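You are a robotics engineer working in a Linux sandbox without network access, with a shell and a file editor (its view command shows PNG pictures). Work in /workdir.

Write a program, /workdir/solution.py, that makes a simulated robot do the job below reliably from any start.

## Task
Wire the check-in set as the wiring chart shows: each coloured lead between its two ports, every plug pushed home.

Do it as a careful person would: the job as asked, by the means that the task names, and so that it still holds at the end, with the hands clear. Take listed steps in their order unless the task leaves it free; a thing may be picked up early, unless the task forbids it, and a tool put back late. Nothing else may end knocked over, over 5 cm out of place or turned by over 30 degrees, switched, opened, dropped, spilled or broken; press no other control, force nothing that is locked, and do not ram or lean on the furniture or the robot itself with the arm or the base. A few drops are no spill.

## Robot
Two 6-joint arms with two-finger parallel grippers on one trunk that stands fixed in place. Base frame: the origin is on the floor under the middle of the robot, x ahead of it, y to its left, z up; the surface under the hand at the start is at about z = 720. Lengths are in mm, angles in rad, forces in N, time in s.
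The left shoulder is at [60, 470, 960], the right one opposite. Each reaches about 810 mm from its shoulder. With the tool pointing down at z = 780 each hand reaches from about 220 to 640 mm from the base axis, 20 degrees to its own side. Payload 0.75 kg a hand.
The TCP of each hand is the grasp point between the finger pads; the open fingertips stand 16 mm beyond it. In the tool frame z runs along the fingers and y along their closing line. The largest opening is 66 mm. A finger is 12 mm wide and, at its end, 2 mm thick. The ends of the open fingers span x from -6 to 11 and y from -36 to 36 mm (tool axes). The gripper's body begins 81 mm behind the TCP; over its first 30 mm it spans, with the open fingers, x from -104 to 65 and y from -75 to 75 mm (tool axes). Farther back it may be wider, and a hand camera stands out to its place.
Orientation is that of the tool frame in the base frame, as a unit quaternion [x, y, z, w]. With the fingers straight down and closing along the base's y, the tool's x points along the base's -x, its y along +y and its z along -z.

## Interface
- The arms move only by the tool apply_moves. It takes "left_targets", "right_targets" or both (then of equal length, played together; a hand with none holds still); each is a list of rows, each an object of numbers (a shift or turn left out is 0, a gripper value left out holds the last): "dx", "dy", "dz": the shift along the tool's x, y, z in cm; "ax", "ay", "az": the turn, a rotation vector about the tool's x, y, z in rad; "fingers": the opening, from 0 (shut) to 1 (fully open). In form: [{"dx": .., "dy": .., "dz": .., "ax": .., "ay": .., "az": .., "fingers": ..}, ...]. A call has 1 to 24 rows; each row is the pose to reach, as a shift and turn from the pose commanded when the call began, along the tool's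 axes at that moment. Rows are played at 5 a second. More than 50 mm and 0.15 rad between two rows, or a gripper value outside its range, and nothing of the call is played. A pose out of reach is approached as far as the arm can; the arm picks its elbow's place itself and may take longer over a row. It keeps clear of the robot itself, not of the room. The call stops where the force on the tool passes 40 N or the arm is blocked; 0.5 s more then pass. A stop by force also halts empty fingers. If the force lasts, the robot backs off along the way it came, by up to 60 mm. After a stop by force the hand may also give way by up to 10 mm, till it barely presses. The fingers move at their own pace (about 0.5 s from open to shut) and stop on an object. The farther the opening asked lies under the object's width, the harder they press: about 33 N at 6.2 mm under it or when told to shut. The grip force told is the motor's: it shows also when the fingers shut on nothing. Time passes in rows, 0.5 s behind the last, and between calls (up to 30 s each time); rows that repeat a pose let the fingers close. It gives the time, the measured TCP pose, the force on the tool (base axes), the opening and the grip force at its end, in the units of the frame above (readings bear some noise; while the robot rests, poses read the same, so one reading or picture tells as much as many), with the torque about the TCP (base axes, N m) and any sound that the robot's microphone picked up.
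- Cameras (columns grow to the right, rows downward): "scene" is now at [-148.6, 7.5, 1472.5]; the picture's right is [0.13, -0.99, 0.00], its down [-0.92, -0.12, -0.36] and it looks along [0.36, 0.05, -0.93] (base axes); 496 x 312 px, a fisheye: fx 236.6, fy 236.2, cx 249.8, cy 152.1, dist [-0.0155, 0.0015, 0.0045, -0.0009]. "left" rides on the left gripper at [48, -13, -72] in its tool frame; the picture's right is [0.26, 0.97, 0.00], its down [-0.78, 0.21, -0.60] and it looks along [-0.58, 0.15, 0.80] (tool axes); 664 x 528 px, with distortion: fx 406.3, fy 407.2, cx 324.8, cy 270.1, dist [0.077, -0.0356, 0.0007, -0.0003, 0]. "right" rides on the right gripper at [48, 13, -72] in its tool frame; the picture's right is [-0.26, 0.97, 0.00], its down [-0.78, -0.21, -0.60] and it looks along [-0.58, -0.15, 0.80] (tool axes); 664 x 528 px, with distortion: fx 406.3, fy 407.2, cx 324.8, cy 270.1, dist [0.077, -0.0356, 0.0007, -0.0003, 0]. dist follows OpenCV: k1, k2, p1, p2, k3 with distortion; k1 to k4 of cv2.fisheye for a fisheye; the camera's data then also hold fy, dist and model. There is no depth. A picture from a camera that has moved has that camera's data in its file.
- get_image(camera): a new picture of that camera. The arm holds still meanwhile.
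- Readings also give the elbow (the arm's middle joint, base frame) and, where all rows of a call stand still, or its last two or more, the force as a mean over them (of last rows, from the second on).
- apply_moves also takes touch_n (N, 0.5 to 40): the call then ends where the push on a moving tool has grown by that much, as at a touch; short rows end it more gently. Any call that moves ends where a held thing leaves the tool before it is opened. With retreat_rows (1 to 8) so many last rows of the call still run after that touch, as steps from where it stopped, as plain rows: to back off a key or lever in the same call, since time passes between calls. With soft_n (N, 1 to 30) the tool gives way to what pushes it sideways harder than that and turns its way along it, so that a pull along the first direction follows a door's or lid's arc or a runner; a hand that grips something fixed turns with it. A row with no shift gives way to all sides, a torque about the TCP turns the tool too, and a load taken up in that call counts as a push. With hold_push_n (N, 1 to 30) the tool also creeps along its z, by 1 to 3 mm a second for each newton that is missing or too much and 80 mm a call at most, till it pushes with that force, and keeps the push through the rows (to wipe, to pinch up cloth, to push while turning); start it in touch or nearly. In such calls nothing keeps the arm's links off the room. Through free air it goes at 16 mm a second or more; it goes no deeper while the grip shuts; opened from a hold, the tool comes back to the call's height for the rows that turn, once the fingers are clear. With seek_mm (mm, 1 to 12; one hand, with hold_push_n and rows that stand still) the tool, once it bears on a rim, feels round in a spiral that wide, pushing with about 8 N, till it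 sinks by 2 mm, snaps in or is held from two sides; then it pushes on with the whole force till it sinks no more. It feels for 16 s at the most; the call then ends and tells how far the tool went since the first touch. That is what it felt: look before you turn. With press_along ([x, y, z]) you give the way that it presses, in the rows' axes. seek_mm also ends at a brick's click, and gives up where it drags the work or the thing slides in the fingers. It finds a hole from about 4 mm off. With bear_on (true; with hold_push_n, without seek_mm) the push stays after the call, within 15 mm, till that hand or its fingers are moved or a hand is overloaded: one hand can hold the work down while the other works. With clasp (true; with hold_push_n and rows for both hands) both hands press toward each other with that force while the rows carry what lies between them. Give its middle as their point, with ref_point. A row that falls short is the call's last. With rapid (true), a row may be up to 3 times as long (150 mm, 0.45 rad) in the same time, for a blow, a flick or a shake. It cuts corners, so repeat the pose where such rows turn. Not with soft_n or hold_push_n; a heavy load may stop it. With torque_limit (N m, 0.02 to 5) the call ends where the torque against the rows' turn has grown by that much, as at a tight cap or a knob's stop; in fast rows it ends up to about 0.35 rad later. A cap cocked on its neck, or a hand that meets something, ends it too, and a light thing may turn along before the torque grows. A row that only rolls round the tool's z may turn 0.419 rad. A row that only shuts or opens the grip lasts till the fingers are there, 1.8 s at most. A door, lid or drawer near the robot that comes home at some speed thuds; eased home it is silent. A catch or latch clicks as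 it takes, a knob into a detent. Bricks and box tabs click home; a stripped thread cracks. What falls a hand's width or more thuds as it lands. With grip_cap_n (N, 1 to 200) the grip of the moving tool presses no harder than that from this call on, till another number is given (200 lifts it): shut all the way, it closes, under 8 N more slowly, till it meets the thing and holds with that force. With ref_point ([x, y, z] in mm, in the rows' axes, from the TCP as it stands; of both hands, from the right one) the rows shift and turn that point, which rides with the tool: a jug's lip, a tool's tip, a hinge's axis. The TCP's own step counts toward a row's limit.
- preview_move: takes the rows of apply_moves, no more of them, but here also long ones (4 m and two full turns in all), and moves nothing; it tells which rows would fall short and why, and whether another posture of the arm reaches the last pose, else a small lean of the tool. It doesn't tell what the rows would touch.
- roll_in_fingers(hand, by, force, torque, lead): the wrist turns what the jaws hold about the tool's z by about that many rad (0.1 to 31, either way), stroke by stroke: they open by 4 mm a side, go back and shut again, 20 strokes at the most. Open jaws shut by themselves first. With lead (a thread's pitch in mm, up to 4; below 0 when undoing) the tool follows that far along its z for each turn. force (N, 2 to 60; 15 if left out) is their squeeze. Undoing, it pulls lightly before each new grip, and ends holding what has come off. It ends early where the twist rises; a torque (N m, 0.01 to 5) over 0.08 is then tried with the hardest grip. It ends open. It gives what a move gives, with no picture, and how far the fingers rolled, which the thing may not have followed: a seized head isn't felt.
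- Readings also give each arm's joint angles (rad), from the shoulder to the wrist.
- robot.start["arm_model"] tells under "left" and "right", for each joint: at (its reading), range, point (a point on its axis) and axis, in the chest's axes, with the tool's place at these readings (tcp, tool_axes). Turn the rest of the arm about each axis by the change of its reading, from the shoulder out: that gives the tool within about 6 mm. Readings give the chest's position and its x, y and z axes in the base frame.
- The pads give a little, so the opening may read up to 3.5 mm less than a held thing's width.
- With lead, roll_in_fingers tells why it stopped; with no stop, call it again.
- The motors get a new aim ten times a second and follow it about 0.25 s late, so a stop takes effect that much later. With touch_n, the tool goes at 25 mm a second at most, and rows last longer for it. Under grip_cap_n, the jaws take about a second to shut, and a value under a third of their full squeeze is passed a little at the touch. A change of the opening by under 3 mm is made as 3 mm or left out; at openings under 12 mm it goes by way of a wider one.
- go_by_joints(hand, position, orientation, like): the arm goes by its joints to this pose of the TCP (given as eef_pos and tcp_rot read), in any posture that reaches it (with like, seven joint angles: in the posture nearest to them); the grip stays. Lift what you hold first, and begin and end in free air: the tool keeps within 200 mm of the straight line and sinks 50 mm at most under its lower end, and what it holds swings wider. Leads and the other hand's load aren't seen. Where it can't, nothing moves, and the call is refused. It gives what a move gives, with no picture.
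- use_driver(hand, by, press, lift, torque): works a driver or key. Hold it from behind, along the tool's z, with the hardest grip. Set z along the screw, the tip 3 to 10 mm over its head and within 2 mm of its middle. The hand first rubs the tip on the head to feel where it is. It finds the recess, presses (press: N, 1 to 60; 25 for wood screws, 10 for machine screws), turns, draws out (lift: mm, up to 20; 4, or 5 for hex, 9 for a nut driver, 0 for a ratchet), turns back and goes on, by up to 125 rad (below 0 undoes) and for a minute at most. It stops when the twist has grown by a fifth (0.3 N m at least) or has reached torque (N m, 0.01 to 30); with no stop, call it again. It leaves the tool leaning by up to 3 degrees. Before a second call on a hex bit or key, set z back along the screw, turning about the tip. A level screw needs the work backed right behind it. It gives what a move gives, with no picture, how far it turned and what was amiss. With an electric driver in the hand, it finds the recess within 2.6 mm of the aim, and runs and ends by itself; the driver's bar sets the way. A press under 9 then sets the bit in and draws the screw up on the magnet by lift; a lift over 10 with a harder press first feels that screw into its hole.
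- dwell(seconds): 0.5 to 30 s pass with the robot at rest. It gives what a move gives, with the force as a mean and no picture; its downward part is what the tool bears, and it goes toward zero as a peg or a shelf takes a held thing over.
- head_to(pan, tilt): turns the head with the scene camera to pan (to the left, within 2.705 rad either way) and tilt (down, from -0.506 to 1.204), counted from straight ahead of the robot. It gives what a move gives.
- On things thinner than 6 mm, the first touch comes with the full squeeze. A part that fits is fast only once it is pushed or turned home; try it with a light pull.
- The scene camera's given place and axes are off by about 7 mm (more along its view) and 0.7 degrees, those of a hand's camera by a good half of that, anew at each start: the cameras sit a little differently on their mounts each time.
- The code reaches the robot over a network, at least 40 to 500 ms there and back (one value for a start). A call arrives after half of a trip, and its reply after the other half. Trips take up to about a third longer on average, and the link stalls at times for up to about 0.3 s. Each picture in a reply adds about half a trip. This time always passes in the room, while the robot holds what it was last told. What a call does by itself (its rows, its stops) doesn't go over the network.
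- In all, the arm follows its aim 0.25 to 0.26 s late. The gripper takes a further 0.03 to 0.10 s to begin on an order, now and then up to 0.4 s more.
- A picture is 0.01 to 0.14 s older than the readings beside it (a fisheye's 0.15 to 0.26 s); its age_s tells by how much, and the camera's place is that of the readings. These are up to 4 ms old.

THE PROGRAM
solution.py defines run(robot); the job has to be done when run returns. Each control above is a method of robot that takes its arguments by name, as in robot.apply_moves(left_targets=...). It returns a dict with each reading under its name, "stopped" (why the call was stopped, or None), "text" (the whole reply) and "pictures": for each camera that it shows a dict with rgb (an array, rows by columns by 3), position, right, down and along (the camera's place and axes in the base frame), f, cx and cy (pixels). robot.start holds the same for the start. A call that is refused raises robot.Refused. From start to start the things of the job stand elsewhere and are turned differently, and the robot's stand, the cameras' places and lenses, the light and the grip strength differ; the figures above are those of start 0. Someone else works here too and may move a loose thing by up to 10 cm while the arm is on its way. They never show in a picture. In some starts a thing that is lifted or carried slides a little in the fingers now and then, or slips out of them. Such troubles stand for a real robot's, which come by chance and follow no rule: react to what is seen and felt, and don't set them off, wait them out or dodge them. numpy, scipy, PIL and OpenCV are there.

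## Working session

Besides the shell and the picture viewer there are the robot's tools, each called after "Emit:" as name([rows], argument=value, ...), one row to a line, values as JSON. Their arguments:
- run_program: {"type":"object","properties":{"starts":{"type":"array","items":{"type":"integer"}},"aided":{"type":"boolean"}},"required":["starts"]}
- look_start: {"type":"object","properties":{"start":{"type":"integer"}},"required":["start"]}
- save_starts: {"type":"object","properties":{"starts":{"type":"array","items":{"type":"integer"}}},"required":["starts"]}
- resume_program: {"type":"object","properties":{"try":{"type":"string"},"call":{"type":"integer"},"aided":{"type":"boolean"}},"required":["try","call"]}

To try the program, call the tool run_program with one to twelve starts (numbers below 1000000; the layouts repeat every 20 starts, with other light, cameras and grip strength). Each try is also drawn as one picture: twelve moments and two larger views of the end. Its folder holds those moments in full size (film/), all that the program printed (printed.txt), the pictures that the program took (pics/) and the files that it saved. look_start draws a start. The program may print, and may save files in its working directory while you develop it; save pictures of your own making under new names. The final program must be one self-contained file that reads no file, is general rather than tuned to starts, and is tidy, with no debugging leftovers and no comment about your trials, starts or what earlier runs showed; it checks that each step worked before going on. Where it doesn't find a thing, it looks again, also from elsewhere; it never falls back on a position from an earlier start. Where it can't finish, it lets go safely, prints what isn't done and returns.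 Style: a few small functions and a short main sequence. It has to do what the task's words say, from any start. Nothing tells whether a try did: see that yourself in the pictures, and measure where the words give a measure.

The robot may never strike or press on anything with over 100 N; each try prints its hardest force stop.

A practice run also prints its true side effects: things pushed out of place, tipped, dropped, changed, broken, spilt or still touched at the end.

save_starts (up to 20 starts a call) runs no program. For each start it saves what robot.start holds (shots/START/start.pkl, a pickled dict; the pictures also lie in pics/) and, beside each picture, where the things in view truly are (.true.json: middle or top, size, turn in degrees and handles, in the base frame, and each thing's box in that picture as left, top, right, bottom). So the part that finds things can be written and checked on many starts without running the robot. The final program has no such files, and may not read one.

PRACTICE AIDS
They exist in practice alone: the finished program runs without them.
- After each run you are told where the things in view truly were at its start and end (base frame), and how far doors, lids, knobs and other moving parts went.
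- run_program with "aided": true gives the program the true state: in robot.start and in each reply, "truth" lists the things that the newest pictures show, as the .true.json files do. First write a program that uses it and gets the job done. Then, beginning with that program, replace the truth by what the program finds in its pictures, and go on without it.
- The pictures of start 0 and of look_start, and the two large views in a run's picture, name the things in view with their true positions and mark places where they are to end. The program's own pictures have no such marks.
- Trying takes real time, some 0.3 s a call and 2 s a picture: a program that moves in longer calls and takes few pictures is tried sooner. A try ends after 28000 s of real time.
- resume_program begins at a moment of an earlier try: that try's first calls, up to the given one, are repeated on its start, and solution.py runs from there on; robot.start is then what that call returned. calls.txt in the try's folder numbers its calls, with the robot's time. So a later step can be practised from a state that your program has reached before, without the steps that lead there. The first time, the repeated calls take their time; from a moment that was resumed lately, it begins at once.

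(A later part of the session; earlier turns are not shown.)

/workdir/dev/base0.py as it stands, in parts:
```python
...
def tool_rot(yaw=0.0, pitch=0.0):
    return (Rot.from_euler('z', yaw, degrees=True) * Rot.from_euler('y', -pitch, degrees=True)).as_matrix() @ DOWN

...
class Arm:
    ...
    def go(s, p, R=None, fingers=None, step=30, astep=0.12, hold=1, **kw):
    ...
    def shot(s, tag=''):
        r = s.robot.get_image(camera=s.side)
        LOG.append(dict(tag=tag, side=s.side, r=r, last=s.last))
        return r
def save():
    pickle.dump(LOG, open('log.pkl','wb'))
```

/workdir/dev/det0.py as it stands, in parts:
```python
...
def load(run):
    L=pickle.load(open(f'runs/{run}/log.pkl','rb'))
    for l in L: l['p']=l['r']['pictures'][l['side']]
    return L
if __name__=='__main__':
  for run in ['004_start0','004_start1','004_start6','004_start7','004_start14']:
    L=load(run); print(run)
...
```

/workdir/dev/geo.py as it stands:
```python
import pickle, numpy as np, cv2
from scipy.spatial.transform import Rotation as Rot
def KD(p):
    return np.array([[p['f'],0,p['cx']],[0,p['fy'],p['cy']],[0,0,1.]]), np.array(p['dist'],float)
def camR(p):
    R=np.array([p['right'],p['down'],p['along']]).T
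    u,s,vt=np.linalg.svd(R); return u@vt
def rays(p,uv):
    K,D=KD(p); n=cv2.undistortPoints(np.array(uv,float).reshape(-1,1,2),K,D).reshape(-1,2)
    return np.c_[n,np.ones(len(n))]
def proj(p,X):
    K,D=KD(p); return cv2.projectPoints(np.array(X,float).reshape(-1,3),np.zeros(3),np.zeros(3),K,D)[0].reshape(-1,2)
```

View /workdir/tmp/a.png

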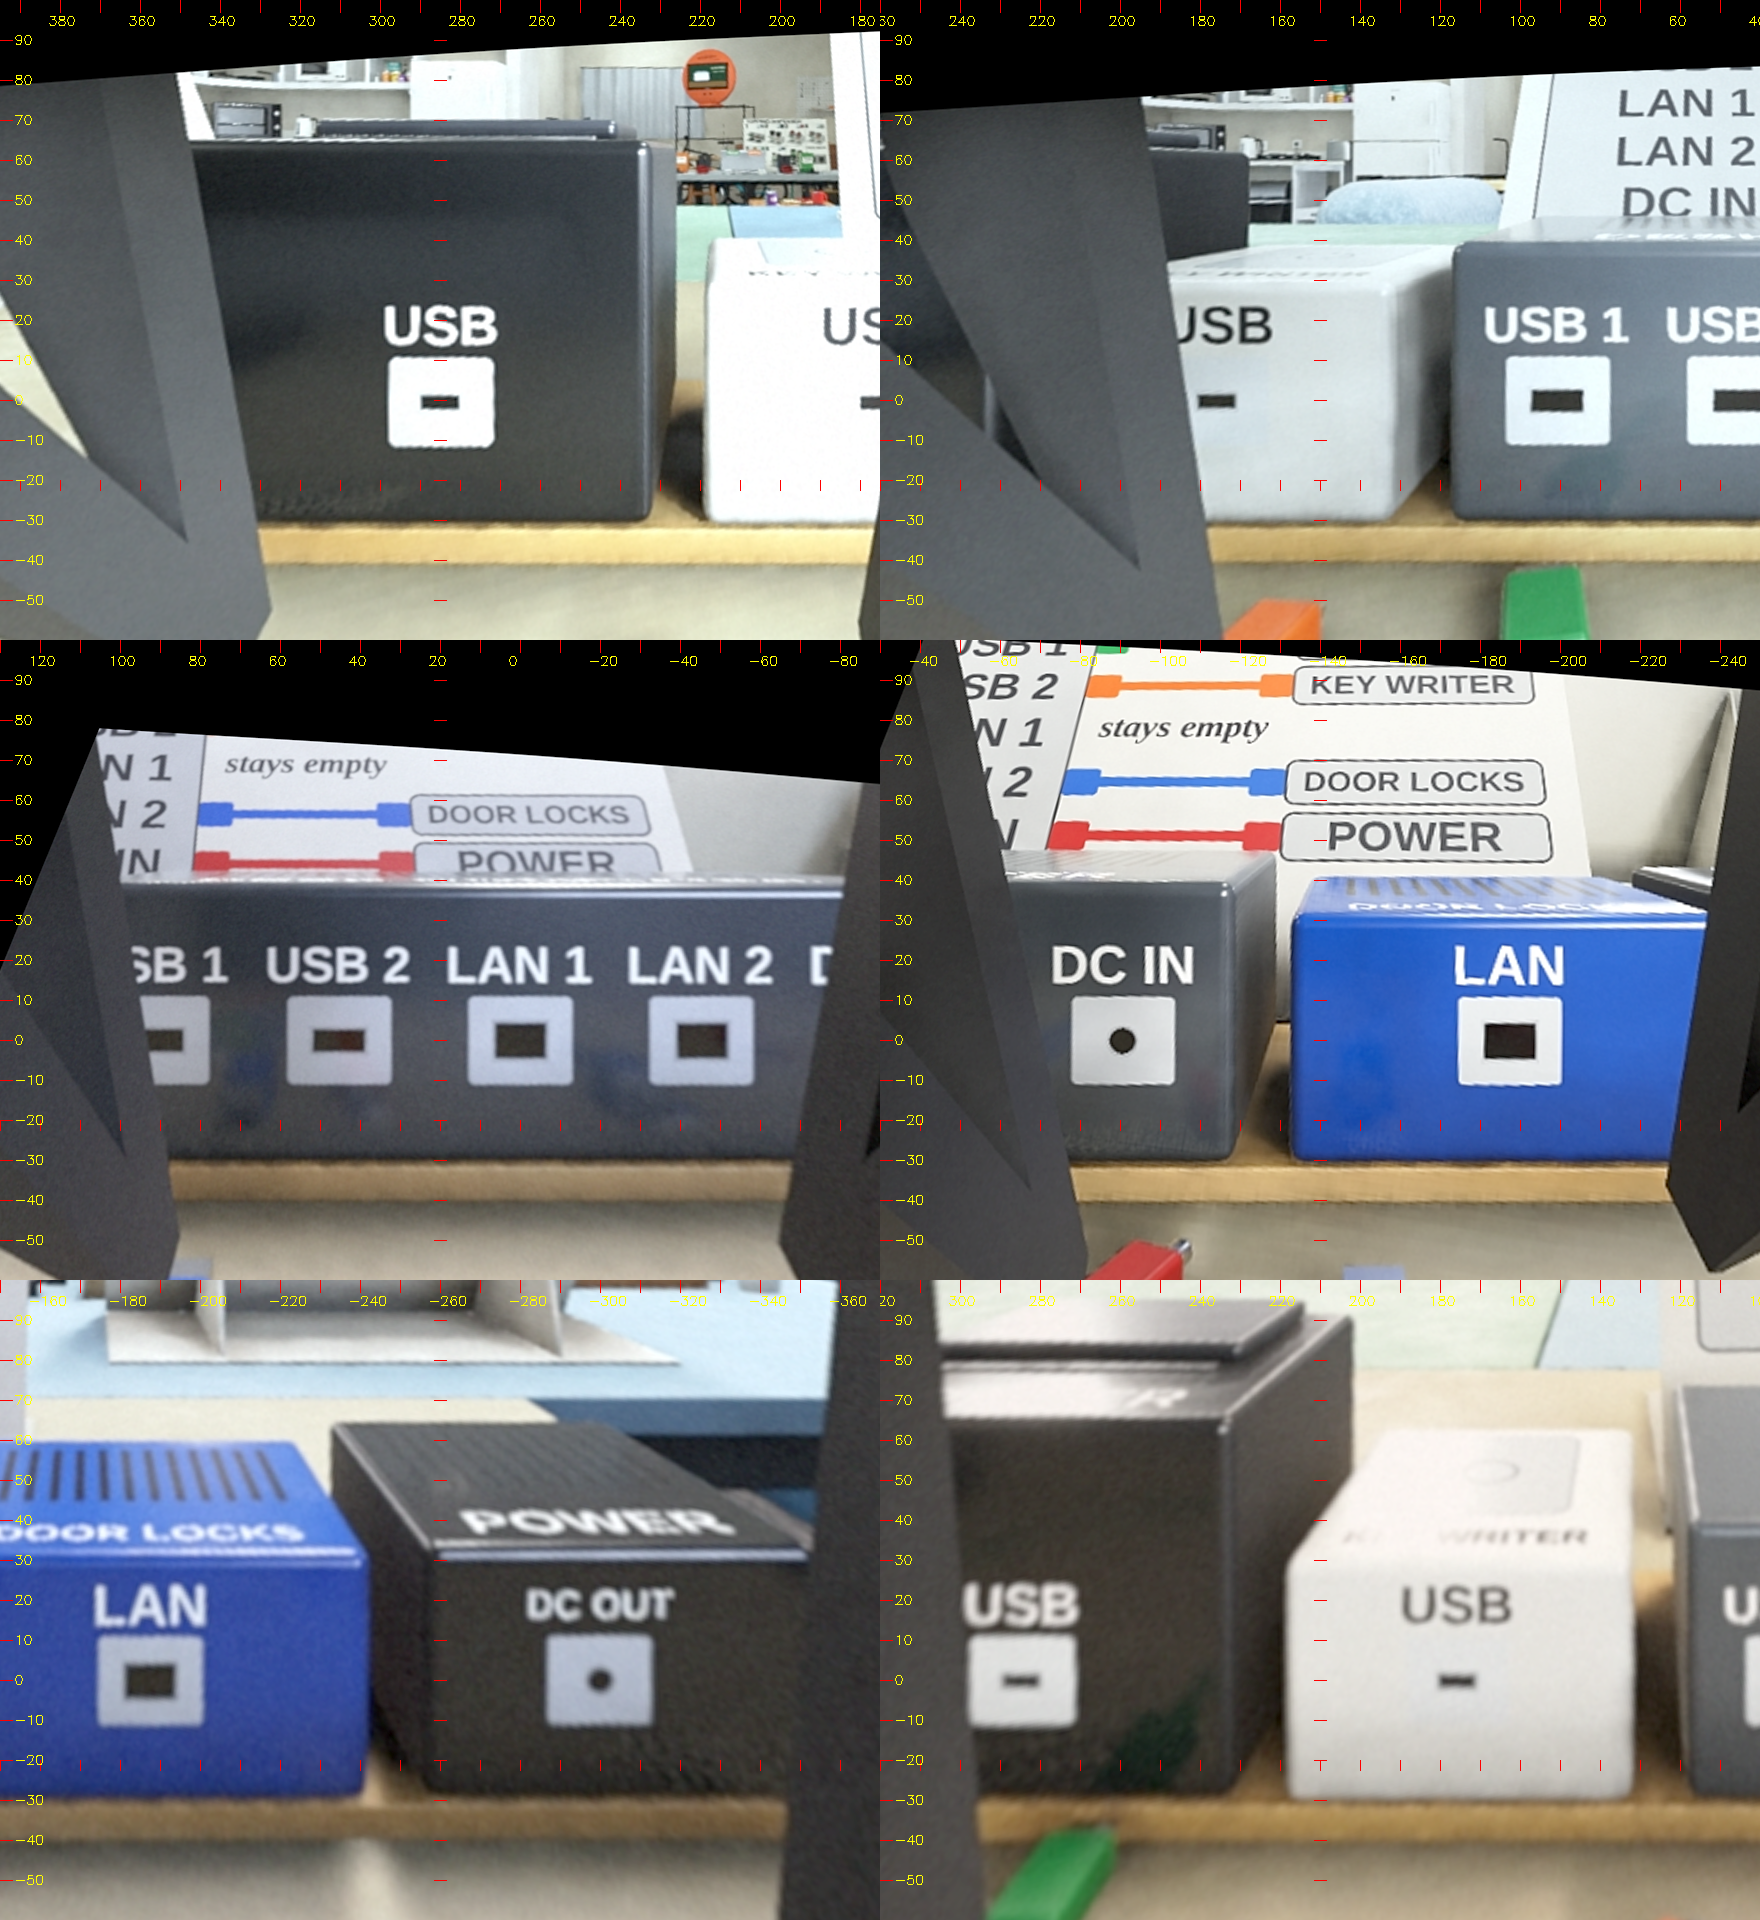

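```bash
cd /workdir; cat > dev/t3.py <<'E'
import sys; sys.path.insert(0,'dev')
from det0 import *
L=load('004_start0')
F=[l for l in L if l['tag']=='fing']
print([(l['side'],l['last'][l['side']+'_width']) for l in F])
ims=[]
for k in (0,2,3,6,8,9):
    im=F[k]['p']['rgb'][::-1,::-1]; im=(255*(im/255)**.55).astype(np.uint8).copy()
    for u in range(0,664,50): cv2.line(im,(u,520),(u,528),(255,0,0)); cv2.putText(im,str(u),(u-10,516),0,.35,(255,0,0))
    for v in range(0,528,50): cv2.line(im,(0,v),(8,v),(255,0,0)); cv2.putText(im,str(v),(10,v+3),0,.35,(255,0,0))
    ims.append(im)
cv2.imwrite('tmp/a.png',np.vstack([np.hstack(ims[:3]),np.hstack(ims[3:])])[...,::-1])
E
python3 dev/t3.py
```

```text
[('left', 65.9), ('left', 40.0), ('left', 25.9), ('left', 16.9), ('left', 13.0), ('left', 0.0), ('right', 65.9), ('right', 40.0), ('right', 25.9), ('right', 16.9), ('right', 13.0), ('right', 0.0)]
```

View /workdir/tmp/a.png

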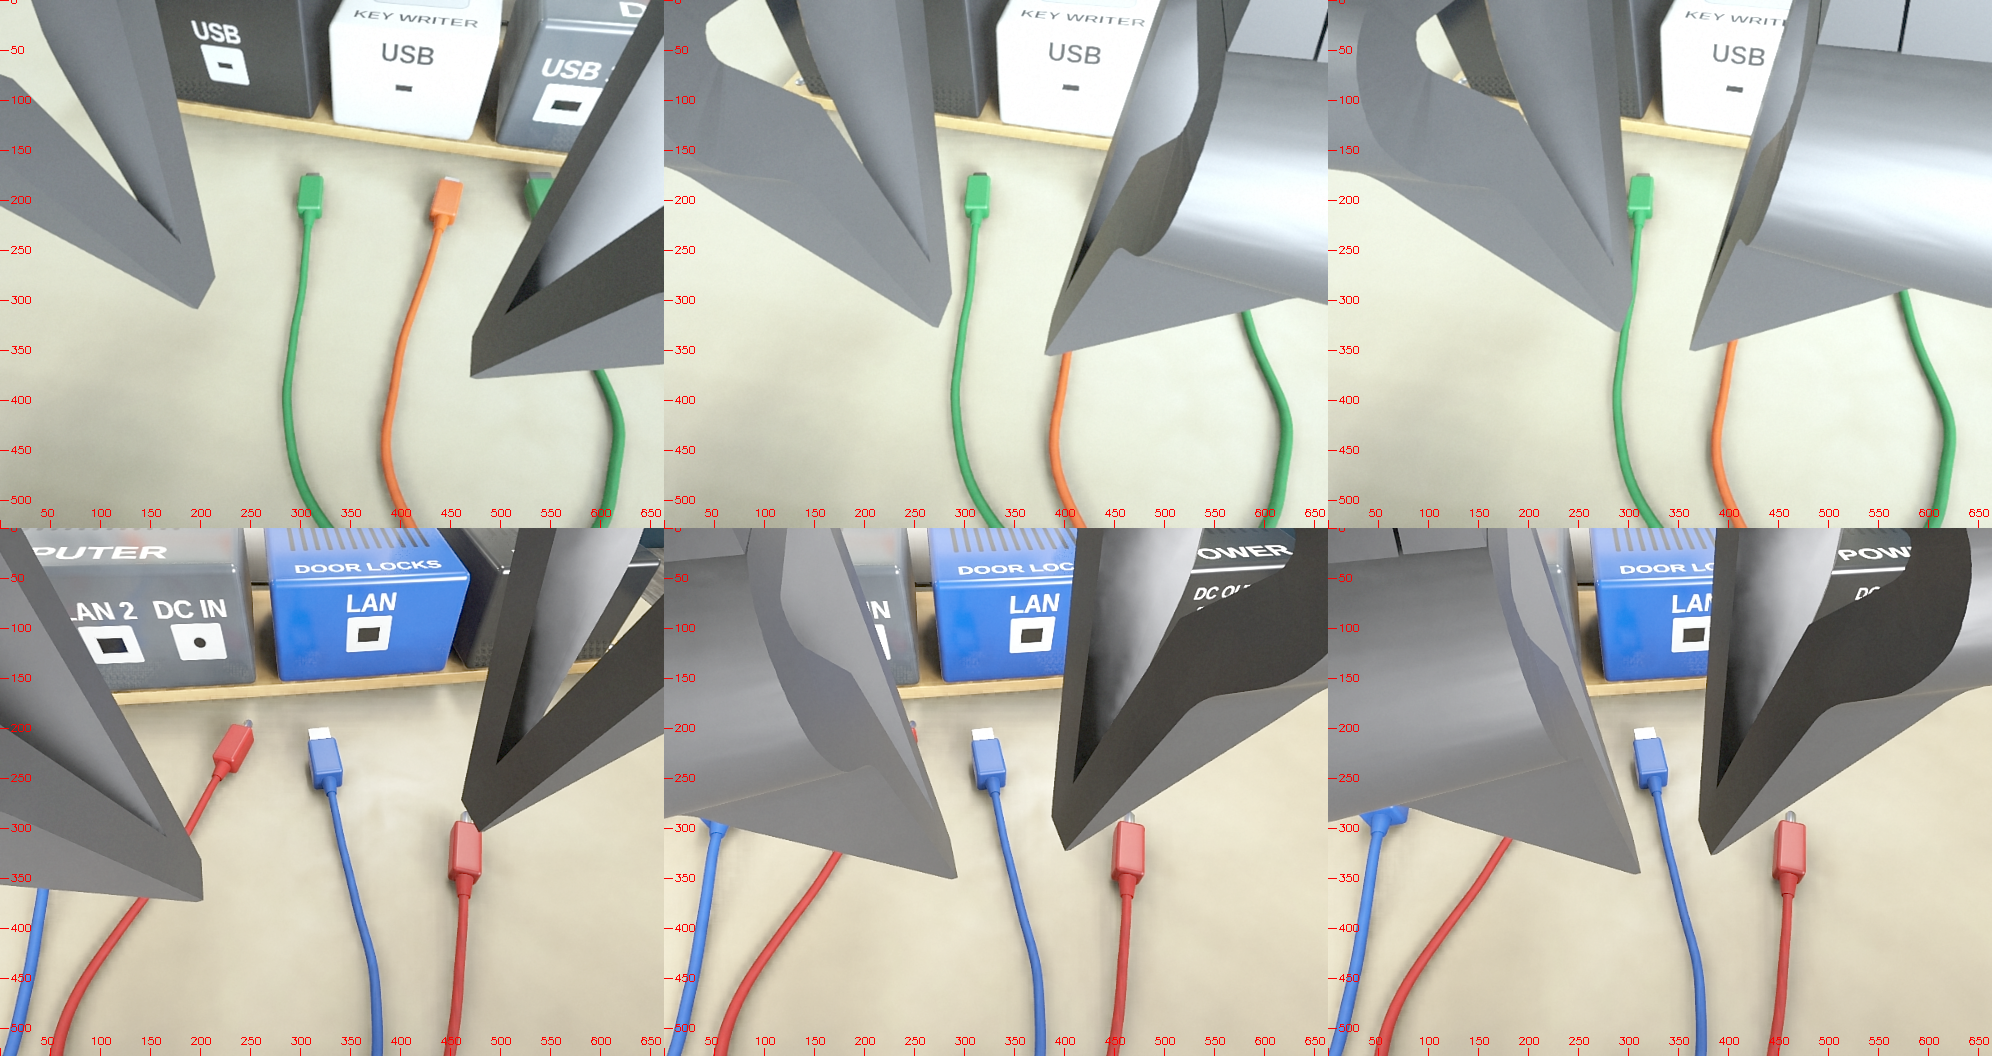

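```bash
cd /workdir; cat > dev/fing.py <<'E'
import sys; sys.path.insert(0,'dev')
from det0 import *
from scipy.optimize import least_squares
np.set_printoptions(suppress=True,precision=2,linewidth=150)
runs=['004_start0','004_start1','004_start6','004_start7','004_start14']
data=[]
for ri,run in enumerate(runs):
    for l in load(run):
        if l['tag']!='fing': continue
        s=l['side']; p=l['p']; Rt=Rot.from_quat(l['last'][s+'_tcp_rot']).as_matrix(); t=np.array(l['last'][s+'_eef_pos'])
        w=l['last'][s+'_width']
        if w>60 : print(run,s,Rt.T@(p['position']-t),(Rt.T@camR(p)).T.round(4).tolist())
        data.append((ri,s,w,p,Rt.T@(p['position']-t),Rt.T@camR(p)))
def tri(obs):
    A=np.zeros((3,3));b=np.zeros(3)
    for d,(u,v),sg in obs:
        _,s,w,p,c,R=d; r=R@rays(p,[(663-u,527-v)])[0]; r/=np.linalg.norm(r); c=c-[0,sg*w/2,0]
        M=np.eye(3)-np.outer(r,r);A+=M;b+=M@c
    return np.linalg.solve(A,b)
print(tri([(data[0],(215,277),1),(data[2],(287,293),1)]), tri([(data[0],(197,309),1),(data[2],(274,328),1)]),tri([(data[0],(470,378),-1),(data[2],(381,355),-1),(data[3],(362,350),-1)]))
print(tri([(data[0],(197,309),1),(data[0],(470,378),-1)]),tri([(data[0],(215,277),1),(data[0],(472,337),-1)]))
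print(tri([(data[6],(479,304),-1),(data[6],(202,374),1)]),tri([(data[6],(462,272),-1),(data[6],(201,333),1)]))
print(tri([(data[6],(479,304),-1),(data[8],(401,322),-1),(data[9],(383,327),-1)]),tri([(data[6],(202,374),1),(data[8],(293,351),1),(data[9],(312,346),1)]))
E
python3 dev/fing.py
```

```text
004_start0 left [ 48.93 -12.9  -72.06] [[0.2548, 0.967, 0.0001], [-0.7761, 0.2046, -0.5964], [-0.5768, 0.1519, 0.8027]]
004_start0 right [ 48.51  11.45 -71.83] [[-0.2577, 0.9662, -0.0005], [-0.774, -0.2068, -0.5984], [-0.5783, -0.1539, 0.8012]]
004_start1 left [ 48.05 -13.   -72.12] [[0.2574, 0.9663, 0.0023], [-0.7758, 0.2081, -0.5957], [-0.5761, 0.1515, 0.8032]]
004_start1 right [ 46.77  13.46 -71.88] [[-0.2555, 0.9668, 0.0029], [-0.7765, -0.2034, -0.5964], [-0.576, -0.1547, 0.8027]]
004_start6 left [ 47.65 -12.45 -72.3 ] [[0.2581, 0.9661, 0.0017], [-0.7759, 0.2084, -0.5954], [-0.5756, 0.1524, 0.8034]]
004_start6 right [ 46.96  13.6  -69.28] [[-0.2535, 0.9673, -0.0003], [-0.7767, -0.2038, -0.596], [-0.5765, -0.1509, 0.803]]
004_start7 left [ 48.   -13.14 -72.19] [[0.2544, 0.9671, -0.0011], [-0.7779, 0.204, -0.5944], [-0.5746, 0.1521, 0.8042]]
004_start7 right [ 47.24  12.58 -71.94] [[-0.2567, 0.9665, 0.0002], [-0.7761, -0.206, -0.596], [-0.576, -0.1531, 0.803]]
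004_start14 left [ 48.94 -12.75 -72.29] [[0.2577, 0.9662, -0.0026], [-0.7755, 0.2052, -0.5971], [-0.5763, 0.1559, 0.8022]]
004_start14 right [ 48.71  11.81 -71.96] [[-0.2559, 0.9667, -0.0009], [-0.776, -0.206, -0.5961], [-0.5765, -0.1519, 0.8029]]
[-0.84  0.64 17.11] [ 9.81 -0.01 15.63] [ 9.2   0.1  17.29]
[ 9.8   0.33 16.4 ] [-0.33  0.4  16.8 ]
[ 8.81 -1.47 14.64] [-1.11 -1.76 14.86]
[ 8.55 -1.57 14.8 ] [ 8.69 -1.3  15.41]
```

```bash
cd /workdir; cat > dev/kin0.py <<'E'
import sys; sys.path.insert(0,'dev')
from det0 import *
from scipy.optimize import least_squares
np.set_printoptions(suppress=True,precision=2,linewidth=170)
cams,(Y,S,Z,Xo,B,bl,C)=pickle.load(open('tmp/ba0.pkl','rb'))
runs=['004_start0','004_start1','004_start6','004_start7','004_start14']
def joints(m,q):
    R=np.eye(3); t=np.array([0,0,960.]); out=[]
    for k in (0,1,3,4,5,6):
        a=R@m['axis'][k]; p=R@m['point'][k]+t; out.append((a,p))
        Q=Rot.from_rotvec(a*(q[k]-m['at'][k])).as_matrix(); R=Q@R; t=Q@(t-p)+p
    return out,R@m['tcp']+t,R@np.array(m['tool_axes']).T
for ri,run in enumerate(runs):
    L=load(run); st=pickle.load(open(f'shots/{run[9:]}/start.pkl','rb'))
    D=[]
    for k,(r,i,side,R,t,o) in enumerate(cams):
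        if r!=ri or len(o)<2: continue
        Rb=Rot.from_euler('z',B[ri,3]).as_matrix(); Rc=Rot.from_rotvec(C[k,3:]).as_matrix()@R; tc=t+C[k,:3]
        e=[]
        for j,sg,uv in o:
            X=np.c_[np.full(4,Xo[j]),Y[j]+sg[:,0]*12.9,Z[j]+sg[:,1]*10.95]@Rb.T+B[ri,:3]; c=(X-tc)@Rc; e.append(c[:,:2]/c[:,2:]-uv)
        if np.std(e)*406>.35: continue
        la=L[i]['last']; J,tcp,Rt=joints(st['arm_model'][side],la[side+'_joint angles'])
        fk=np.linalg.norm(tcp-la[side+'_eef_pos'])
        D.append((side,i,J,R,t,Rb.T@Rc,Rb.T@(tc-B[ri,:3]),fk,np.array(la[side+'_contact_force'])))
    def res(x,v=False):
        Rb=Rot.from_euler('z',x[2]).as_matrix(); tb=np.r_[x[:2],758]; out=[]
        for side,i,J,R,t,Rm,tm,fk,F in D:
            a=x[3:15] if side=='left' else x[15:27]
            t=t+R@a[6:9]; R=R@Rot.from_rotvec(a[9:]).as_matrix()
            for (ax,p),dq in list(zip(J,a[:6]))[::-1]:
                Q=Rot.from_rotvec(ax*dq).as_matrix(); R=Q@R; t=Q@(t-p)+p
            dt=Rb@tm+tb-t; dr=Rot.from_matrix(Rb@Rm@R.T).as_rotvec()
            if v: print(side[0],i,dt.round(1),np.degrees(dr).round(2),round(fk,1),F)
            out+=[dt/1,dr/.005]
        pr=np.r_[[.01,.01,.01,.04,.04,.04],[2.5]*3,[.005]*3]
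        return np.concatenate(out+[x[3:15]/pr,x[15:27]/pr])
    x=least_squares(res,np.r_[B[ri,:2],0,np.zeros(24)]).x
    if ri in(0,1,4): res(x,True)
    sc=np.r_[[57.3]*6,1,1,1,[57.3]*3]
    print(run,x[:3]*[1,1,57.3],'\n',x[3:15]*sc,'\n',x[15:]*sc)
E
python3 dev/kin0.py
```

```text
l 3 [ 0.6  0.4 -0.5] [-0.03 -0.05 -0.17] 0.8 [-4.2 11.2  0.6]
l 4 [1.  0.9 0.4] [0.04 0.13 0.03] 0.3 [-6.7 15.9  0.1]
l 6 [-1.2 -1.4  0. ] [0.05 0.09 0.14] 0.3 [  8.1 -14.2  -6.4]
r 20 [ 0.6  2.8 -0.8] [-0.29  0.07 -0.02] 0.2 [-4.4 -7.1 -0.2]
r 22 [0.8 1.2 0.8] [-0.12  0.25 -0.15] 0.7 [-3.2 -9.1  0.8]
r 23 [ 1.3 -3.2  0.3] [0.34 0.13 0.27] 0.3 [ -4.8 -10.7   0.8]
r 25 [-0.8 -1.7  0.4] [ 0.03 -0.03 -0.28] 0.4 [-2.  -5.1  3.2]
r 26 [-0.8 -0.6 -0.4] [ 0.1  -0.26 -0.02] 0.4 [ 6.  12.2 -5.4]
r 27 [ 0.3 -0.8  0.9] [0.14 0.26 0.45] 0.3 [ 6.6  7.4 -5.9]
r 28 [-0.1  1.4 -0.2] [-0.01 -0.1   0.12] 0.3 [ 6.   7.5 -4.9]
r 32 [-1.7  1.2 -0.9] [-0.3  -0.2  -0.19] 0.5 [-6.4 -6.2  2. ]
004_start0 [523.6  -48.24   0.23] 
 [-0.63  0.18  0.07  1.37  1.61 -0.86 -2.03  2.02  1.59  0.14  0.08  0.11] 
 [ 1.72  0.34  0.36 -3.7  -0.82 -2.31  5.66  2.06  2.17  0.26 -0.02 -0.14]
l 3 [-0.2 -0.6 -1.2] [-0.01 -0.14 -0.  ] 0.2 [-4.8 10.7  1.3]
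l 4 [ 0.2  0.8 -0.8] [-0.03 -0.09 -0.05] 0.6 [-6.1 15.3  0.9]
l 5 [-0.7  0.8  1.4] [0.01 0.25 0.05] 0.4 [-7.5 14.3  2.9]
l 12 [ 0.3 -0.7  0.3] [ 0.01 -0.12  0.03] 0.5 [-8.2 10.8  0.6]
r 20 [-1.7  0.1 -3.2] [ 0.13 -0.58  0.43] 0.6 [-4.8 -5.1  1.7]
r 21 [ 0.3  1.7 -1.7] [-0.01 -0.22 -0.07] 0.4 [-3.3 -7.3  1.6]
r 22 [ 0.9  0.5 -0.4] [-0.02 -0.01 -0.09] 1.0 [-3.2 -6.7  0.3]
r 23 [ 0.3 -0.6 -0.8] [ 0.01 -0.14 -0.09] 0.6 [-4.7 -8.8  1.1]
r 24 [ 0.1 -2.1 -0.4] [-0.02 -0.07 -0.12] 0.3 [ -6.  -14.5   0.4]
r 25 [-1.1 -2.4  1.1] [-0.01  0.08  0.  ] 0.2 [-2.4 -5.   3.2]
r 26 [-0.2 -0.4  1.5] [ 0.07  0.21 -0.1 ] 0.4 [ 6.5 10.  -5.8]
r 28 [0.6 1.7 0.5] [-0.02 -0.02 -0.11] 0.8 [ 5.6  7.  -3.9]
r 32 [0.8 0.8 0.4] [0.01 0.3  0.13] 0.5 [-6.6 -5.   1.9]
r 33 [0.3 0.5 0.9] [0.1  0.29 0.01] 0.5 [-6.9 -7.9  1.1]
004_start1 [ 529.02 -105.72   -0.75] 
 [ 0.86  0.09 -0.05 -0.37 -1.88 -0.92  2.11  0.81  1.3  -0.09  0.02  0.  ] 
 [-0.75  0.13  0.27  0.38  1.1   2.93 -2.88 -6.73 10.09 -0.1   0.14  0.2 ]
004_start6 [533.36 -98.1    0.11] 
 [-0.39  0.2  -0.06 -2.44  1.47  2.3  -1.81 -0.33  0.91 -0.04  0.07  0.03] 
 [ 0.62 -0.33  0.09 -0.84 -1.34 -1.06  0.29  2.94 -6.03 -0.11 -0.25 -0.21]
004_start7 [477.22 -53.38  -0.55] 
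 [-0.98 -0.01  0.25  3.86 -0.49  1.39  1.51 -0.58  2.34  0.1   0.03 -0.03] 
 [-0.87  0.13 -0.02  1.75  0.25  1.05 -3.76  2.58  6.67  0.2   0.04  0.1 ]
l 3 [-0.  -0.2 -1.2] [-0.02 -0.12 -0.05] 0.9 [-3.9  9.7  0.3]
l 4 [ 0.3  1.  -0.8] [-0.07 -0.13 -0.05] 0.2 [-5.3 16.   0.5]
l 5 [-0.1  0.8  1. ] [-0.01  0.    0.01] 0.8 [-9.7 19.9  4. ]
l 6 [ 0.3 -0.6  1.4] [0.04 0.32 0.17] 0.4 [  7.3 -14.1  -5.1]
l 12 [-0.7 -1.  -0.8] [ 0.01 -0.1  -0.05] 1.1 [-8.1 10.6  1. ]
r 20 [ 0.4  0.5 -0.9] [ 0.1  -0.2   0.25] 0.3 [-3.1 -4.9  2.1]
r 22 [ 0.   0.4 -0.8] [-0.06 -0.2  -0.16] 0.6 [-4.7 -7.7 -0.2]
r 23 [ 0.  -0.6 -0.7] [-0.09 -0.1  -0.13] 0.2 [-4.2 -8.5  1.1]
r 26 [ 0.1 -1.   1.9] [-0.02  0.35 -0.1 ] 0.5 [ 5.5 10.  -5.3]
r 32 [-0.5  0.9 -0.2] [ 0.22 -0.04  0.14] 0.4 [-6.5 -5.   2. ]
r 33 [ 0.2 -0.3  0.2] [-0.04  0.14  0.  ] 0.4 [-6.  -8.8  1.6]
004_start14 [473.02 -53.14  -0.34] 
 [ 0.53  0.32  0.35 -0.34 -0.78  2.14 -1.39 -0.09  5.6  -0.01  0.02 -0.01] 
 [-0.76 -0.1   0.5   1.76  1.18 -0.92  2.01  0.65  7.36 -0.15  0.05 -0.01]
```

```bash
cd /workdir; cat dev/base0.py > solution.py; cat >> solution.py <<'E'
def run(robot):
    L, R = Arm(robot,'left'), Arm(robot,'right')
    R.go([350,-380,1000], tool_rot(0,0))
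    T=[]
    for A,y,home in ((L,20,[350,300,1000]),(R,-200,[350,-380,1000])):
        p=np.array([420,y,790.]); Q=tool_rot(0,25)
        A.go(p+[-50,0,60],Q); A.go(p,Q,hold=2)
        for ax in range(6):
            for k in [1,2,3,4,3,2,1,0,-1,-2,-3,-4,-3,-2,-1,0]:
                e=np.eye(6)[ax]*k
                A.go(p+e[:3]*4,Rot.from_rotvec(e[3:]*.012).as_matrix()@Q,hold=0)
                T.append((A.side,ax,k,A.cp.copy(),A.cR.copy(),A.last))
                if ax<3 and k%2==0: A.shot(len(T)-1)
        A.go(home, tool_rot(0,0), fingers=1)
    save(); pickle.dump(T,open('T.pkl','wb'))
E
```

```text
(no output)
```

Emit:
run_program(starts=[0,1])

```text
start 0: the program ran to its end; ended at 177 s after 247 calls; force stops 0; side effects: none; picture: runs/005_start0/film.png
truly, at the start (base frame, mm): green lead middle [372.0, 82.0, 723.0]; green plug middle [468.0, 168.0, 725.0], turned -78.0 degrees; green plug middle [494.0, 39.0, 725.0], turned -79.0 degrees; orange lead middle [368.0, 39.0, 724.0]; orange plug middle [481.0, 92.0, 725.0], turned -94.0 degrees; orange plug middle [474.0, -39.0, 725.0], turned -97.0 degrees; blue lead middle [345.0, -146.0, 723.0]; blue plug middle [454.0, -73.0, 727.0], turned -85.0 degrees; blue plug middle [462.0, -205.0, 727.0], turned -88.0 degrees; red lead middle [339.0, -161.0, 724.0]; red plug middle [479.0, -156.0, 726.0], turned -113.0 degrees; red plug middle [398.0, -264.0, 726.0], turned -111.0 degrees; short rail middle [375.0, 397.0, 728.0], turned 0.0 degrees
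truly, at the end (base frame, mm): green lead middle [372.0, 82.0, 723.0]; green plug middle [468.0, 168.0, 725.0], turned -78.0 degrees; green plug middle [494.0, 39.0, 725.0], turned -79.0 degrees; orange lead middle [368.0, 39.0, 724.0]; orange plug middle [481.0, 92.0, 725.0], turned -94.0 degrees; orange plug middle [474.0, -39.0, 725.0], turned -97.0 degrees; blue lead middle [345.0, -146.0, 723.0]; blue plug middle [454.0, -73.0, 727.0], turned -85.0 degrees; blue plug middle [462.0, -205.0, 727.0], turned -88.0 degrees; red lead middle [339.0, -161.0, 724.0]; red plug middle [479.0, -156.0, 726.0], turned -113.0 degrees; red plug middle [398.0, -264.0, 726.0], turned -111.0 degrees; short rail middle [375.0, 397.0, 728.0], turned 0.0 degrees; short rail middle [375.0, 443.0, 728.0], turned 0.0 degrees; long rail middle [430.0, 489.0, 728.0], turned 0.0 degrees; long rail middle [430.0, 535.0, 728.0], turned 0.0 degrees

start 1: the program ran to its end; ended at 168 s after 247 calls; force stops 0; side effects: none; picture: runs/005_start1/film.png
truly, at the start (base frame, mm): green lead middle [255.0, 12.0, 721.0]; green plug middle [336.0, 113.0, 725.0], turned -65.0 degrees; green plug middle [378.0, -5.0, 727.0], turned -67.0 degrees; orange lead middle [342.0, 10.0, 724.0]; orange plug middle [455.0, 70.0, 725.0], turned -92.0 degrees; orange plug middle [449.0, -62.0, 725.0], turned -94.0 degrees; blue lead middle [346.0, -88.0, 723.0]; blue plug middle [461.0, -24.0, 727.0], turned -91.0 degrees; blue plug middle [458.0, -156.0, 727.0], turned -91.0 degrees; red lead middle [275.0, -288.0, 722.0]; red plug middle [392.0, -233.0, 726.0], turned -96.0 degrees; red plug middle [379.0, -364.0, 726.0], turned -96.0 degrees; short rail middle [375.0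, 347.0, 728.0], turned 0.0 degrees; short rail middle [375.0, 393.0, 728.0], turned 0.0 degrees
truly, at the end (base frame, mm): green lead middle [255.0, 12.0, 721.0]; green plug middle [378.0, -5.0, 727.0], turned -67.0 degrees; orange lead middle [342.0, 10.0, 724.0]; orange plug middle [455.0, 70.0, 725.0], turned -92.0 degrees; orange plug middle [449.0, -62.0, 725.0], turned -94.0 degrees; blue lead middle [346.0, -88.0, 723.0]; blue plug middle [461.0, -24.0, 727.0], turned -91.0 degrees; blue plug middle [458.0, -156.0, 727.0], turned -91.0 degrees; red lead middle [275.0, -288.0, 722.0]; red plug middle [392.0, -233.0, 726.0], turned -96.0 degrees; red plug middle [379.0, -364.0, 726.0], turned -96.0 degrees; short rail middle [375.0, 347.0, 728.0], turned 0.0 degrees; short rail middle [375.0, 393.0, 728.0], turned 0.0 degrees; long rail middle [430.0, 439.0, 728.0], turned 0.0 degrees; long rail middle [430.0, 485.0, 728.0], turned 0.0 degrees; side wall middle [475.0, 538.0, 754.0], turned 0.0 degrees
```

```bash
cd /workdir; cat > dev/hys.py <<'E'
import sys; sys.path.insert(0,'dev')
from det0 import *
np.set_printoptions(suppress=True,precision=1,linewidth=170)
IDX=[0,1,3,4,5,6]
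def joints(m,q):
    R=np.eye(3); t=np.array([0,0,960.]); out=[]
    for k in IDX:
        a=R@m['axis'][k]; p=R@m['point'][k]+t; out.append((a,p))
        Q=Rot.from_rotvec(a*(q[k]-m['at'][k])).as_matrix(); R=Q@R; t=Q@(t-p)+p
    return out,R@m['tcp']+t,R@np.array(m['tool_axes']).T
s=int(sys.argv[1])
T=pickle.load(open(f'runs/005_start{s}/T.pkl','rb')); st=pickle.load(open(f'shots/{s}/start.pkl','rb'))
q0=None
for i,(side,ax,k,cp,cR,la) in enumerate(T):
    if side!=sys.argv[2] or ax>=int(sys.argv[3]): continue
    q=np.array(la[side+'_joint angles']); J,_,_=joints(st['arm_model'][side],q)
    p=np.array(la[side+'_eef_pos']); R=Rot.from_quat(la[side+'_tcp_rot']).as_matrix()
    Jm=np.array([np.r_[np.cross(a,p-o),a] for a,o in J]).T
    lag=np.linalg.solve(Jm,np.r_[cp-p,Rot.from_matrix(cR@R.T).as_rotvec()])
    if q0 is None: q0=q
    F=np.r_[la[side+'_contact_force'],np.array(la[side+'_torque'])*1000]
    print(ax,f'{k:2d}',p-cp,'q',((q-q0)[IDX]*1000).round().astype(int),'lag',(lag*1000).round().astype(int),'tau',np.array2string(Jm.T@F/1000,precision=2))
E
python3 dev/hys.py 0 left 4
```

```text
0  1 [-2.9 -1.6  2. ] q [0 0 0 0 0 0] lag [-7  3  0  2 -7 -4] tau [-0.11  0.53  3.58  0.52  2.49  0.05]
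0  2 [-2.4 -1.7  2. ] q [ -7   9 -16   3   4 -11] lag [-6  3  1  1 -6 -5] tau [-0.85  0.31  3.15  0.31  2.33  0.1 ]
0  3 [-3.  -1.2  2.3] q [-12  14 -28   7   7 -20] lag [-6  6 -5  2 -4 -6] tau [-0.84  0.67  3.58  0.33  2.56  0.06]
0  4 [-2.7 -1.5  2. ] q [-19  23 -46  10  12 -32] lag [-6  4  0  2 -7 -3] tau [-0.74  1.4   4.09  0.45  2.69  0.08]
0  3 [ 1.4 -1.9  1.7] q [-19  25 -46  12   9 -30] lag [  0  -5  16  -2 -10   5] tau [ 0.51 -1.06 -1.9  -0.19 -1.07 -0.07]
0  2 [ 2.8  1.8 -3.5] q [-19  25 -28   9   5 -20] lag [  5 -12  12  -1  -8   1] tau [ 0.09 -0.81 -2.92 -0.36 -1.91 -0.04]
0  1 [ 2.9  2.  -6. ] q [-12  25 -20   5   4 -13] lag [  6 -19  18  -4 -10   9] tau [ 1.13 -1.06 -3.4  -0.23 -2.28 -0.04]
0  0 [  2.    3.1 -10.3] q [-5 25 -4  2 -2  0] lag [  6 -26  17  -4  -9   9] tau [ 0.69  0.48 -3.73 -0.37 -3.03 -0.08]
0 -1 [ 2.1  2.9 -9.4] q [ 2 16  8 -2 -3 10] lag [  5 -25  17  -3 -11   6] tau [ 1.18  0.12 -3.73 -0.22 -2.95 -0.04]
0 -2 [ 1.7  3.1 -9.3] q [ 9  7 26 -7 -7 21] lag [  5 -23  14  -2  -9   6] tau [ 0.83  0.42 -3.43 -0.28 -2.76 -0.05]
0 -3 [ 2.5  3.  -8.9] q [ 14   2  36 -11  -9  31] lag [  6 -24  17  -3 -10   9] tau [ 0.57  0.5  -3.44 -0.34 -2.75 -0.04]
0 -4 [ 2.3  3.  -9.2] q [ 21  -5  50 -14 -14  43] lag [  6 -24  16  -3 -10   6] tau [ 1.16  0.29 -3.36 -0.21 -2.67 -0.03]
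0 -3 [-1.8  2.9 -9. ] q [ 21  -5  50 -14 -14  43] lag [ -1 -17   2   3  -6  -5] tau [ 0.5   2.23  1.08  0.41 -0.05  0.05]
0 -2 [-4.4  0.7 -6.1] q [ 21  -5  41 -11 -10  33] lag [ -7 -10  -2   3  -6  -4] tau [0.32 1.35 0.97 0.25 0.27 0.04]
0 -1 [-2.9  0.2 -3. ] q [ 12  -5  31  -5 -12  21] lag [-5 -3 -4  1 -1 -2] tau [-0.13  1.72  3.02  0.5   1.61  0.06]
0  0 [-3.2 -0.9  0.5] q [ 7 -5 19 -4 -9 12] lag [-6  4 -6  0  0 -4] tau [-0.98  0.71  3.19  0.21  2.19  0.03]
1  1 [-1.8 -3.4 -0.5] q [  2  -5  22  -2 -16  12] lag [-6 -7 12 -3 -6 -4] tau [ 1.14 -1.07 -2.65 -0.06 -1.66  0.06]
1  2 [-3.5 -1.4 -8.2] q [ -2  -5  48  -5 -31  12] lag [ -6 -20  11  -4  -6   0] tau [ 1.07  0.09 -3.41 -0.19 -2.58  0.01]
1  3 [-3.5 -1.5 -9.3] q [ -5 -14  68  -9 -40  12] lag [ -7 -23  13  -3  -6   3] tau [ 1.25  0.62 -3.46 -0.12 -2.82 -0.01]
1  4 [-3.3 -1.8 -8.9] q [-10 -24  89 -12 -51  14] lag [ -7 -23  14  -4  -7   4] tau [ 2.07  0.72 -3.1   0.03 -2.64 -0.08]
1  3 [-3.2  2.8 -8.1] q [-10 -24  87 -12 -45  14] lag [ -2 -11  -7   1   1   0] tau [-0.14  2.66  2.57  0.32  0.89 -0.09]
1  2 [-0.3  3.  -2.2] q [-10 -24  66 -11 -35  14] lag [ 2  1 -9  2  1 -3] tau [-0.43  1.48  3.25  0.33  1.84 -0.04]
1  1 [2.2 3.5 2.9] q [-10 -24  45  -7 -24  14] lag [  7  11 -12   1   4  -3] tau [-1.44  0.41  3.29  0.09  2.4  -0.  ]
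1  0 [2.1 2.8 2.6] q [ -5 -10  19  -4  -9  12] lag [ 5  8 -6  1 -2 -7] tau [-1.12  1.02  3.9   0.29  2.65  0.05]
1 -1 [2.1 2.9 2.5] q [-2  2 -2  2  2 10] lag [ 5  8 -7  1 -1 -7] tau [-1.85  0.59  3.47  0.06  2.56  0.07]
1 -2 [2.4 3.2 2.5] q [  2  12 -25   5  12   7] lag [ 6  8 -8  1  0 -7] tau [-1.54  0.25  3.5   0.15  2.71  0.07]
1 -3 [1.9 3.2 2.4] q [  7  25 -49   9  26   3] lag [  5   9 -10   2   1  -6] tau [-1.3   0.41  3.5   0.18  2.67  0.02]
1 -4 [2.4 2.  2.2] q [ 10  42 -83  12  40  -2] lag [ 5  6 -4  0  1 -5] tau [-1.17  1.28  4.15  0.31  2.91  0.03]
1 -3 [ 1.5 -1.5  0. ] q [ 10  42 -76  12  33  -2] lag [ 1 -7 15 -4 -6  0] tau [ 0.68 -0.43 -2.2  -0.07 -1.61  0.09]
1 -2 [-1.9 -0.9 -7.6] q [ 10  42 -49  10  19  -2] lag [ -4 -20  14  -3  -7   0] tau [ 1.38 -0.25 -3.51 -0.08 -2.7   0.03]
1 -1 [ -3.9  -1.7 -10. ] q [ 10  33 -21   5   5   0] lag [ -7 -24  14  -3  -6   2] tau [ 1.29 -0.21 -3.78 -0.18 -2.88 -0.  ]
1  0 [-3.8 -1.7 -9.6] q [ 7 21  0  3 -5  1] lag [ -7 -24  14  -3  -6   2] tau [ 1.29  0.02 -3.46 -0.13 -2.72 -0.01]
2  1 [-3.4 -1.7 -9.5] q [ 7 12  3  2 -3  3] lag [ -6 -21   9  -1   0  -2] tau [ 1.11  0.77 -3.26 -0.15 -2.93  0.01]
2  2 [ -3.4  -1.2 -10.3] q [7 5 3 3 4 3] lag [ -6 -23   9   1  -1  -7] tau [ 0.95  1.05 -2.22 -0.07 -2.24  0.03]
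2  3 [ -3.5  -0.9 -10.6] q [ 7 -2  3  7 11 -2] lag [ -6 -22   6   1   1  -6] tau [ 0.66  0.73 -2.29 -0.16 -2.12  0.03]
2  4 [ -3.3  -0.8 -11.1] q [ 5 -8  3  9 16 -7] lag [ -6 -23   5   1   3  -4] tau [ 0.96  0.94 -2.33 -0.02 -2.26  0.08]
2  3 [-3.  -1.  -6.9] q [ 5 -8  3  9 14 -7] lag [ -5 -15   6  -2  -3  -1] tau [ 0.88  0.63 -1.68  0.06 -1.55  0.02]
2  2 [-2.5 -2.2 -2.4] q [ 5 -8  5  9  7 -7] lag [-5 -7  6 -2 -3  2] tau [ 1.01 -1.04 -1.99 -0.06 -1.17 -0.04]
2  1 [-1.8 -3.   1.5] q [ 5 -8  5  5  0 -4] lag [-5 -1  8 -4 -5  6] tau [ 0.09 -0.93 -0.59 -0.05 -0.05 -0.05]
2  0 [-1.2 -4.   5.8] q [ 5 -8  5  3 -5  0] lag [-5  7  8 -4 -5  7] tau [ 0.06 -1.64 -0.64 -0.13  0.16 -0.04]
2 -1 [-0.8 -4.   5.8] q [  5  -2   5   0 -12   5] lag [-4  6  9 -4 -6  6] tau [ 0.67 -1.5  -0.26  0.07  0.36 -0.04]
2 -2 [-0.7 -4.3  6.8] q [  5   5   5  -4 -19  10] lag [-4  8  9 -5 -5  7] tau [ 0.32 -1.96 -0.7  -0.07  0.19 -0.04]
2 -3 [-0.3 -4.3  6.9] q [  5  12   5  -7 -26  15] lag [-4  8  9 -3 -5  4] tau [-0.44 -1.98 -0.97 -0.25  0.09 -0.  ]
2 -4 [-0.5 -4.2  6.3] q [  4  19   5 -11 -33  19] lag [-4  6 11 -5 -8  6] tau [ 0.17 -1.73 -0.53 -0.04  0.26 -0.01]
2 -3 [-0.6 -3.7  2.1] q [  4  21   5 -11 -31  19] lag [-4 -2 10 -1 -2  0] tau [ 0.53 -1.45 -1.56 -0.16 -0.75 -0.01]
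2 -2 [-0.9 -2.2 -1.9] q [  4  21   5  -9 -23  19] lag [-3 -8 10 -1 -3 -2] tau [ 0.4   0.13 -0.73  0.02 -0.66  0.06]
2 -1 [-1.7 -1.3 -6.1] q [  4  19   6  -7 -17  17] lag [ -5 -15   6   4   1  -9] tau [ 1.34  0.55 -1.85  0.11 -1.8   0.06]
2  0 [ -2.4   0.2 -10.5] q [  4  19   6  -4 -10  14] lag [ -4 -23   8   1  -2  -7] tau [ 1.39  1.23 -2.07  0.07 -2.22  0.04]
3  1 [ -3.3   3.  -10.1] q [ 4 19  3  0  9  7] lag [ -2 -16  -3  -1  -3  -8] tau [0.09 2.81 2.41 0.51 0.74 0.06]
3  2 [-1.4  3.4 -5.9] q [ 4 19 -9 -5 28  3] lag [ 1 -9 -1 -2 -8 -4] tau [-0.99  1.91  2.64  0.26  1.43  0.08]
3  3 [-0.8  3.  -3.7] q [  4  19 -16  -4  37  -9] lag [ 3 -1 -9 -6  3  4] tau [-0.78  1.42  2.63  0.25  1.5   0.06]
3  4 [1.3 2.  2. ] q [  4  19 -37  -4  63  -9] lag [ 4  4  0 -4 -6 -4] tau [-1.51  0.09  3.27  0.21  2.65  0.09]
3  3 [ 2.5 -0.8  1.7] q [  4  19 -35  -7  45  -6] lag [ 2 -4 13  1 -7 -3] tau [ 0.2  -0.88 -1.78 -0.24 -1.02 -0.04]
3  2 [ 1.7 -1.2 -0.2] q [  4  19 -28  -7  31  -6] lag [ 1 -8 16  0 -9  3] tau [ 1.27 -0.68 -2.06 -0.13 -1.38 -0.04]
3  1 [ 0.1 -0.8 -3.7] q [  4  19 -18  -4  19  -4] lag [ -2 -15  16   2 -11   3] tau [ 0.69 -0.31 -2.59 -0.38 -1.89 -0.13]
3  0 [-1.9 -1.3 -7. ] q [ 4 19 -6  3  2 -4] lag [ -4 -21  18  -6 -11  10] tau [ 1.55  0.06 -3.2  -0.19 -2.55 -0.08]
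3 -1 [-3.2 -1.2 -9.7] q [  4  16  12   3 -21   8] lag [ -6 -23  13  -3  -5   2] tau [ 0.9   0.23 -3.46 -0.36 -2.72 -0.11]
3 -2 [-2.8 -0.5 -9.4] q [  0   7  27   3 -40  14] lag [ -4 -21   9  -3  -3   3] tau [ 0.94  0.28 -3.62 -0.45 -2.82 -0.14]
3 -3 [-3.  -1.  -9.4] q [  0   4  34   3 -51  15] lag [ -7 -25  16   1 -11   4] tau [ 2.05  0.3  -3.28 -0.06 -2.67 -0.08]
3 -4 [-3.8 -0.6 -9.8] q [ -2  -3  52   3 -71  24] lag [ -7 -22   9   2  -5  -1] tau [ 1.26  0.51 -3.4  -0.25 -2.7  -0.11]
3 -3 [ -4.4   0.8 -10.1] q [ -2  -5  52   7 -64  22] lag [ -5 -17  -2  -2   2  -4] tau [-0.04  1.62  0.54  0.09 -0.2   0.02]
3 -2 [-3.5  2.3 -7.2] q [ -2  -5  43   3 -42  19] lag [ -3 -10  -5   0  -3  -4] tau [-0.38  2.66  2.71  0.38  1.01 -0.03]
3 -1 [-1.6  1.  -2.5] q [ -2  -5  26   5 -23  14] lag [ 0 -3 -2 -5 -3 -3] tau [-0.27  1.51  3.29  0.48  1.89  0.06]
3  0 [-1.5  2.  -1.3] q [ -2  -5  20   5 -10   7] lag [ 2  3 -7 -8 -1  0] tau [-0.65  0.71  2.86  0.4   1.9   0.11]
```

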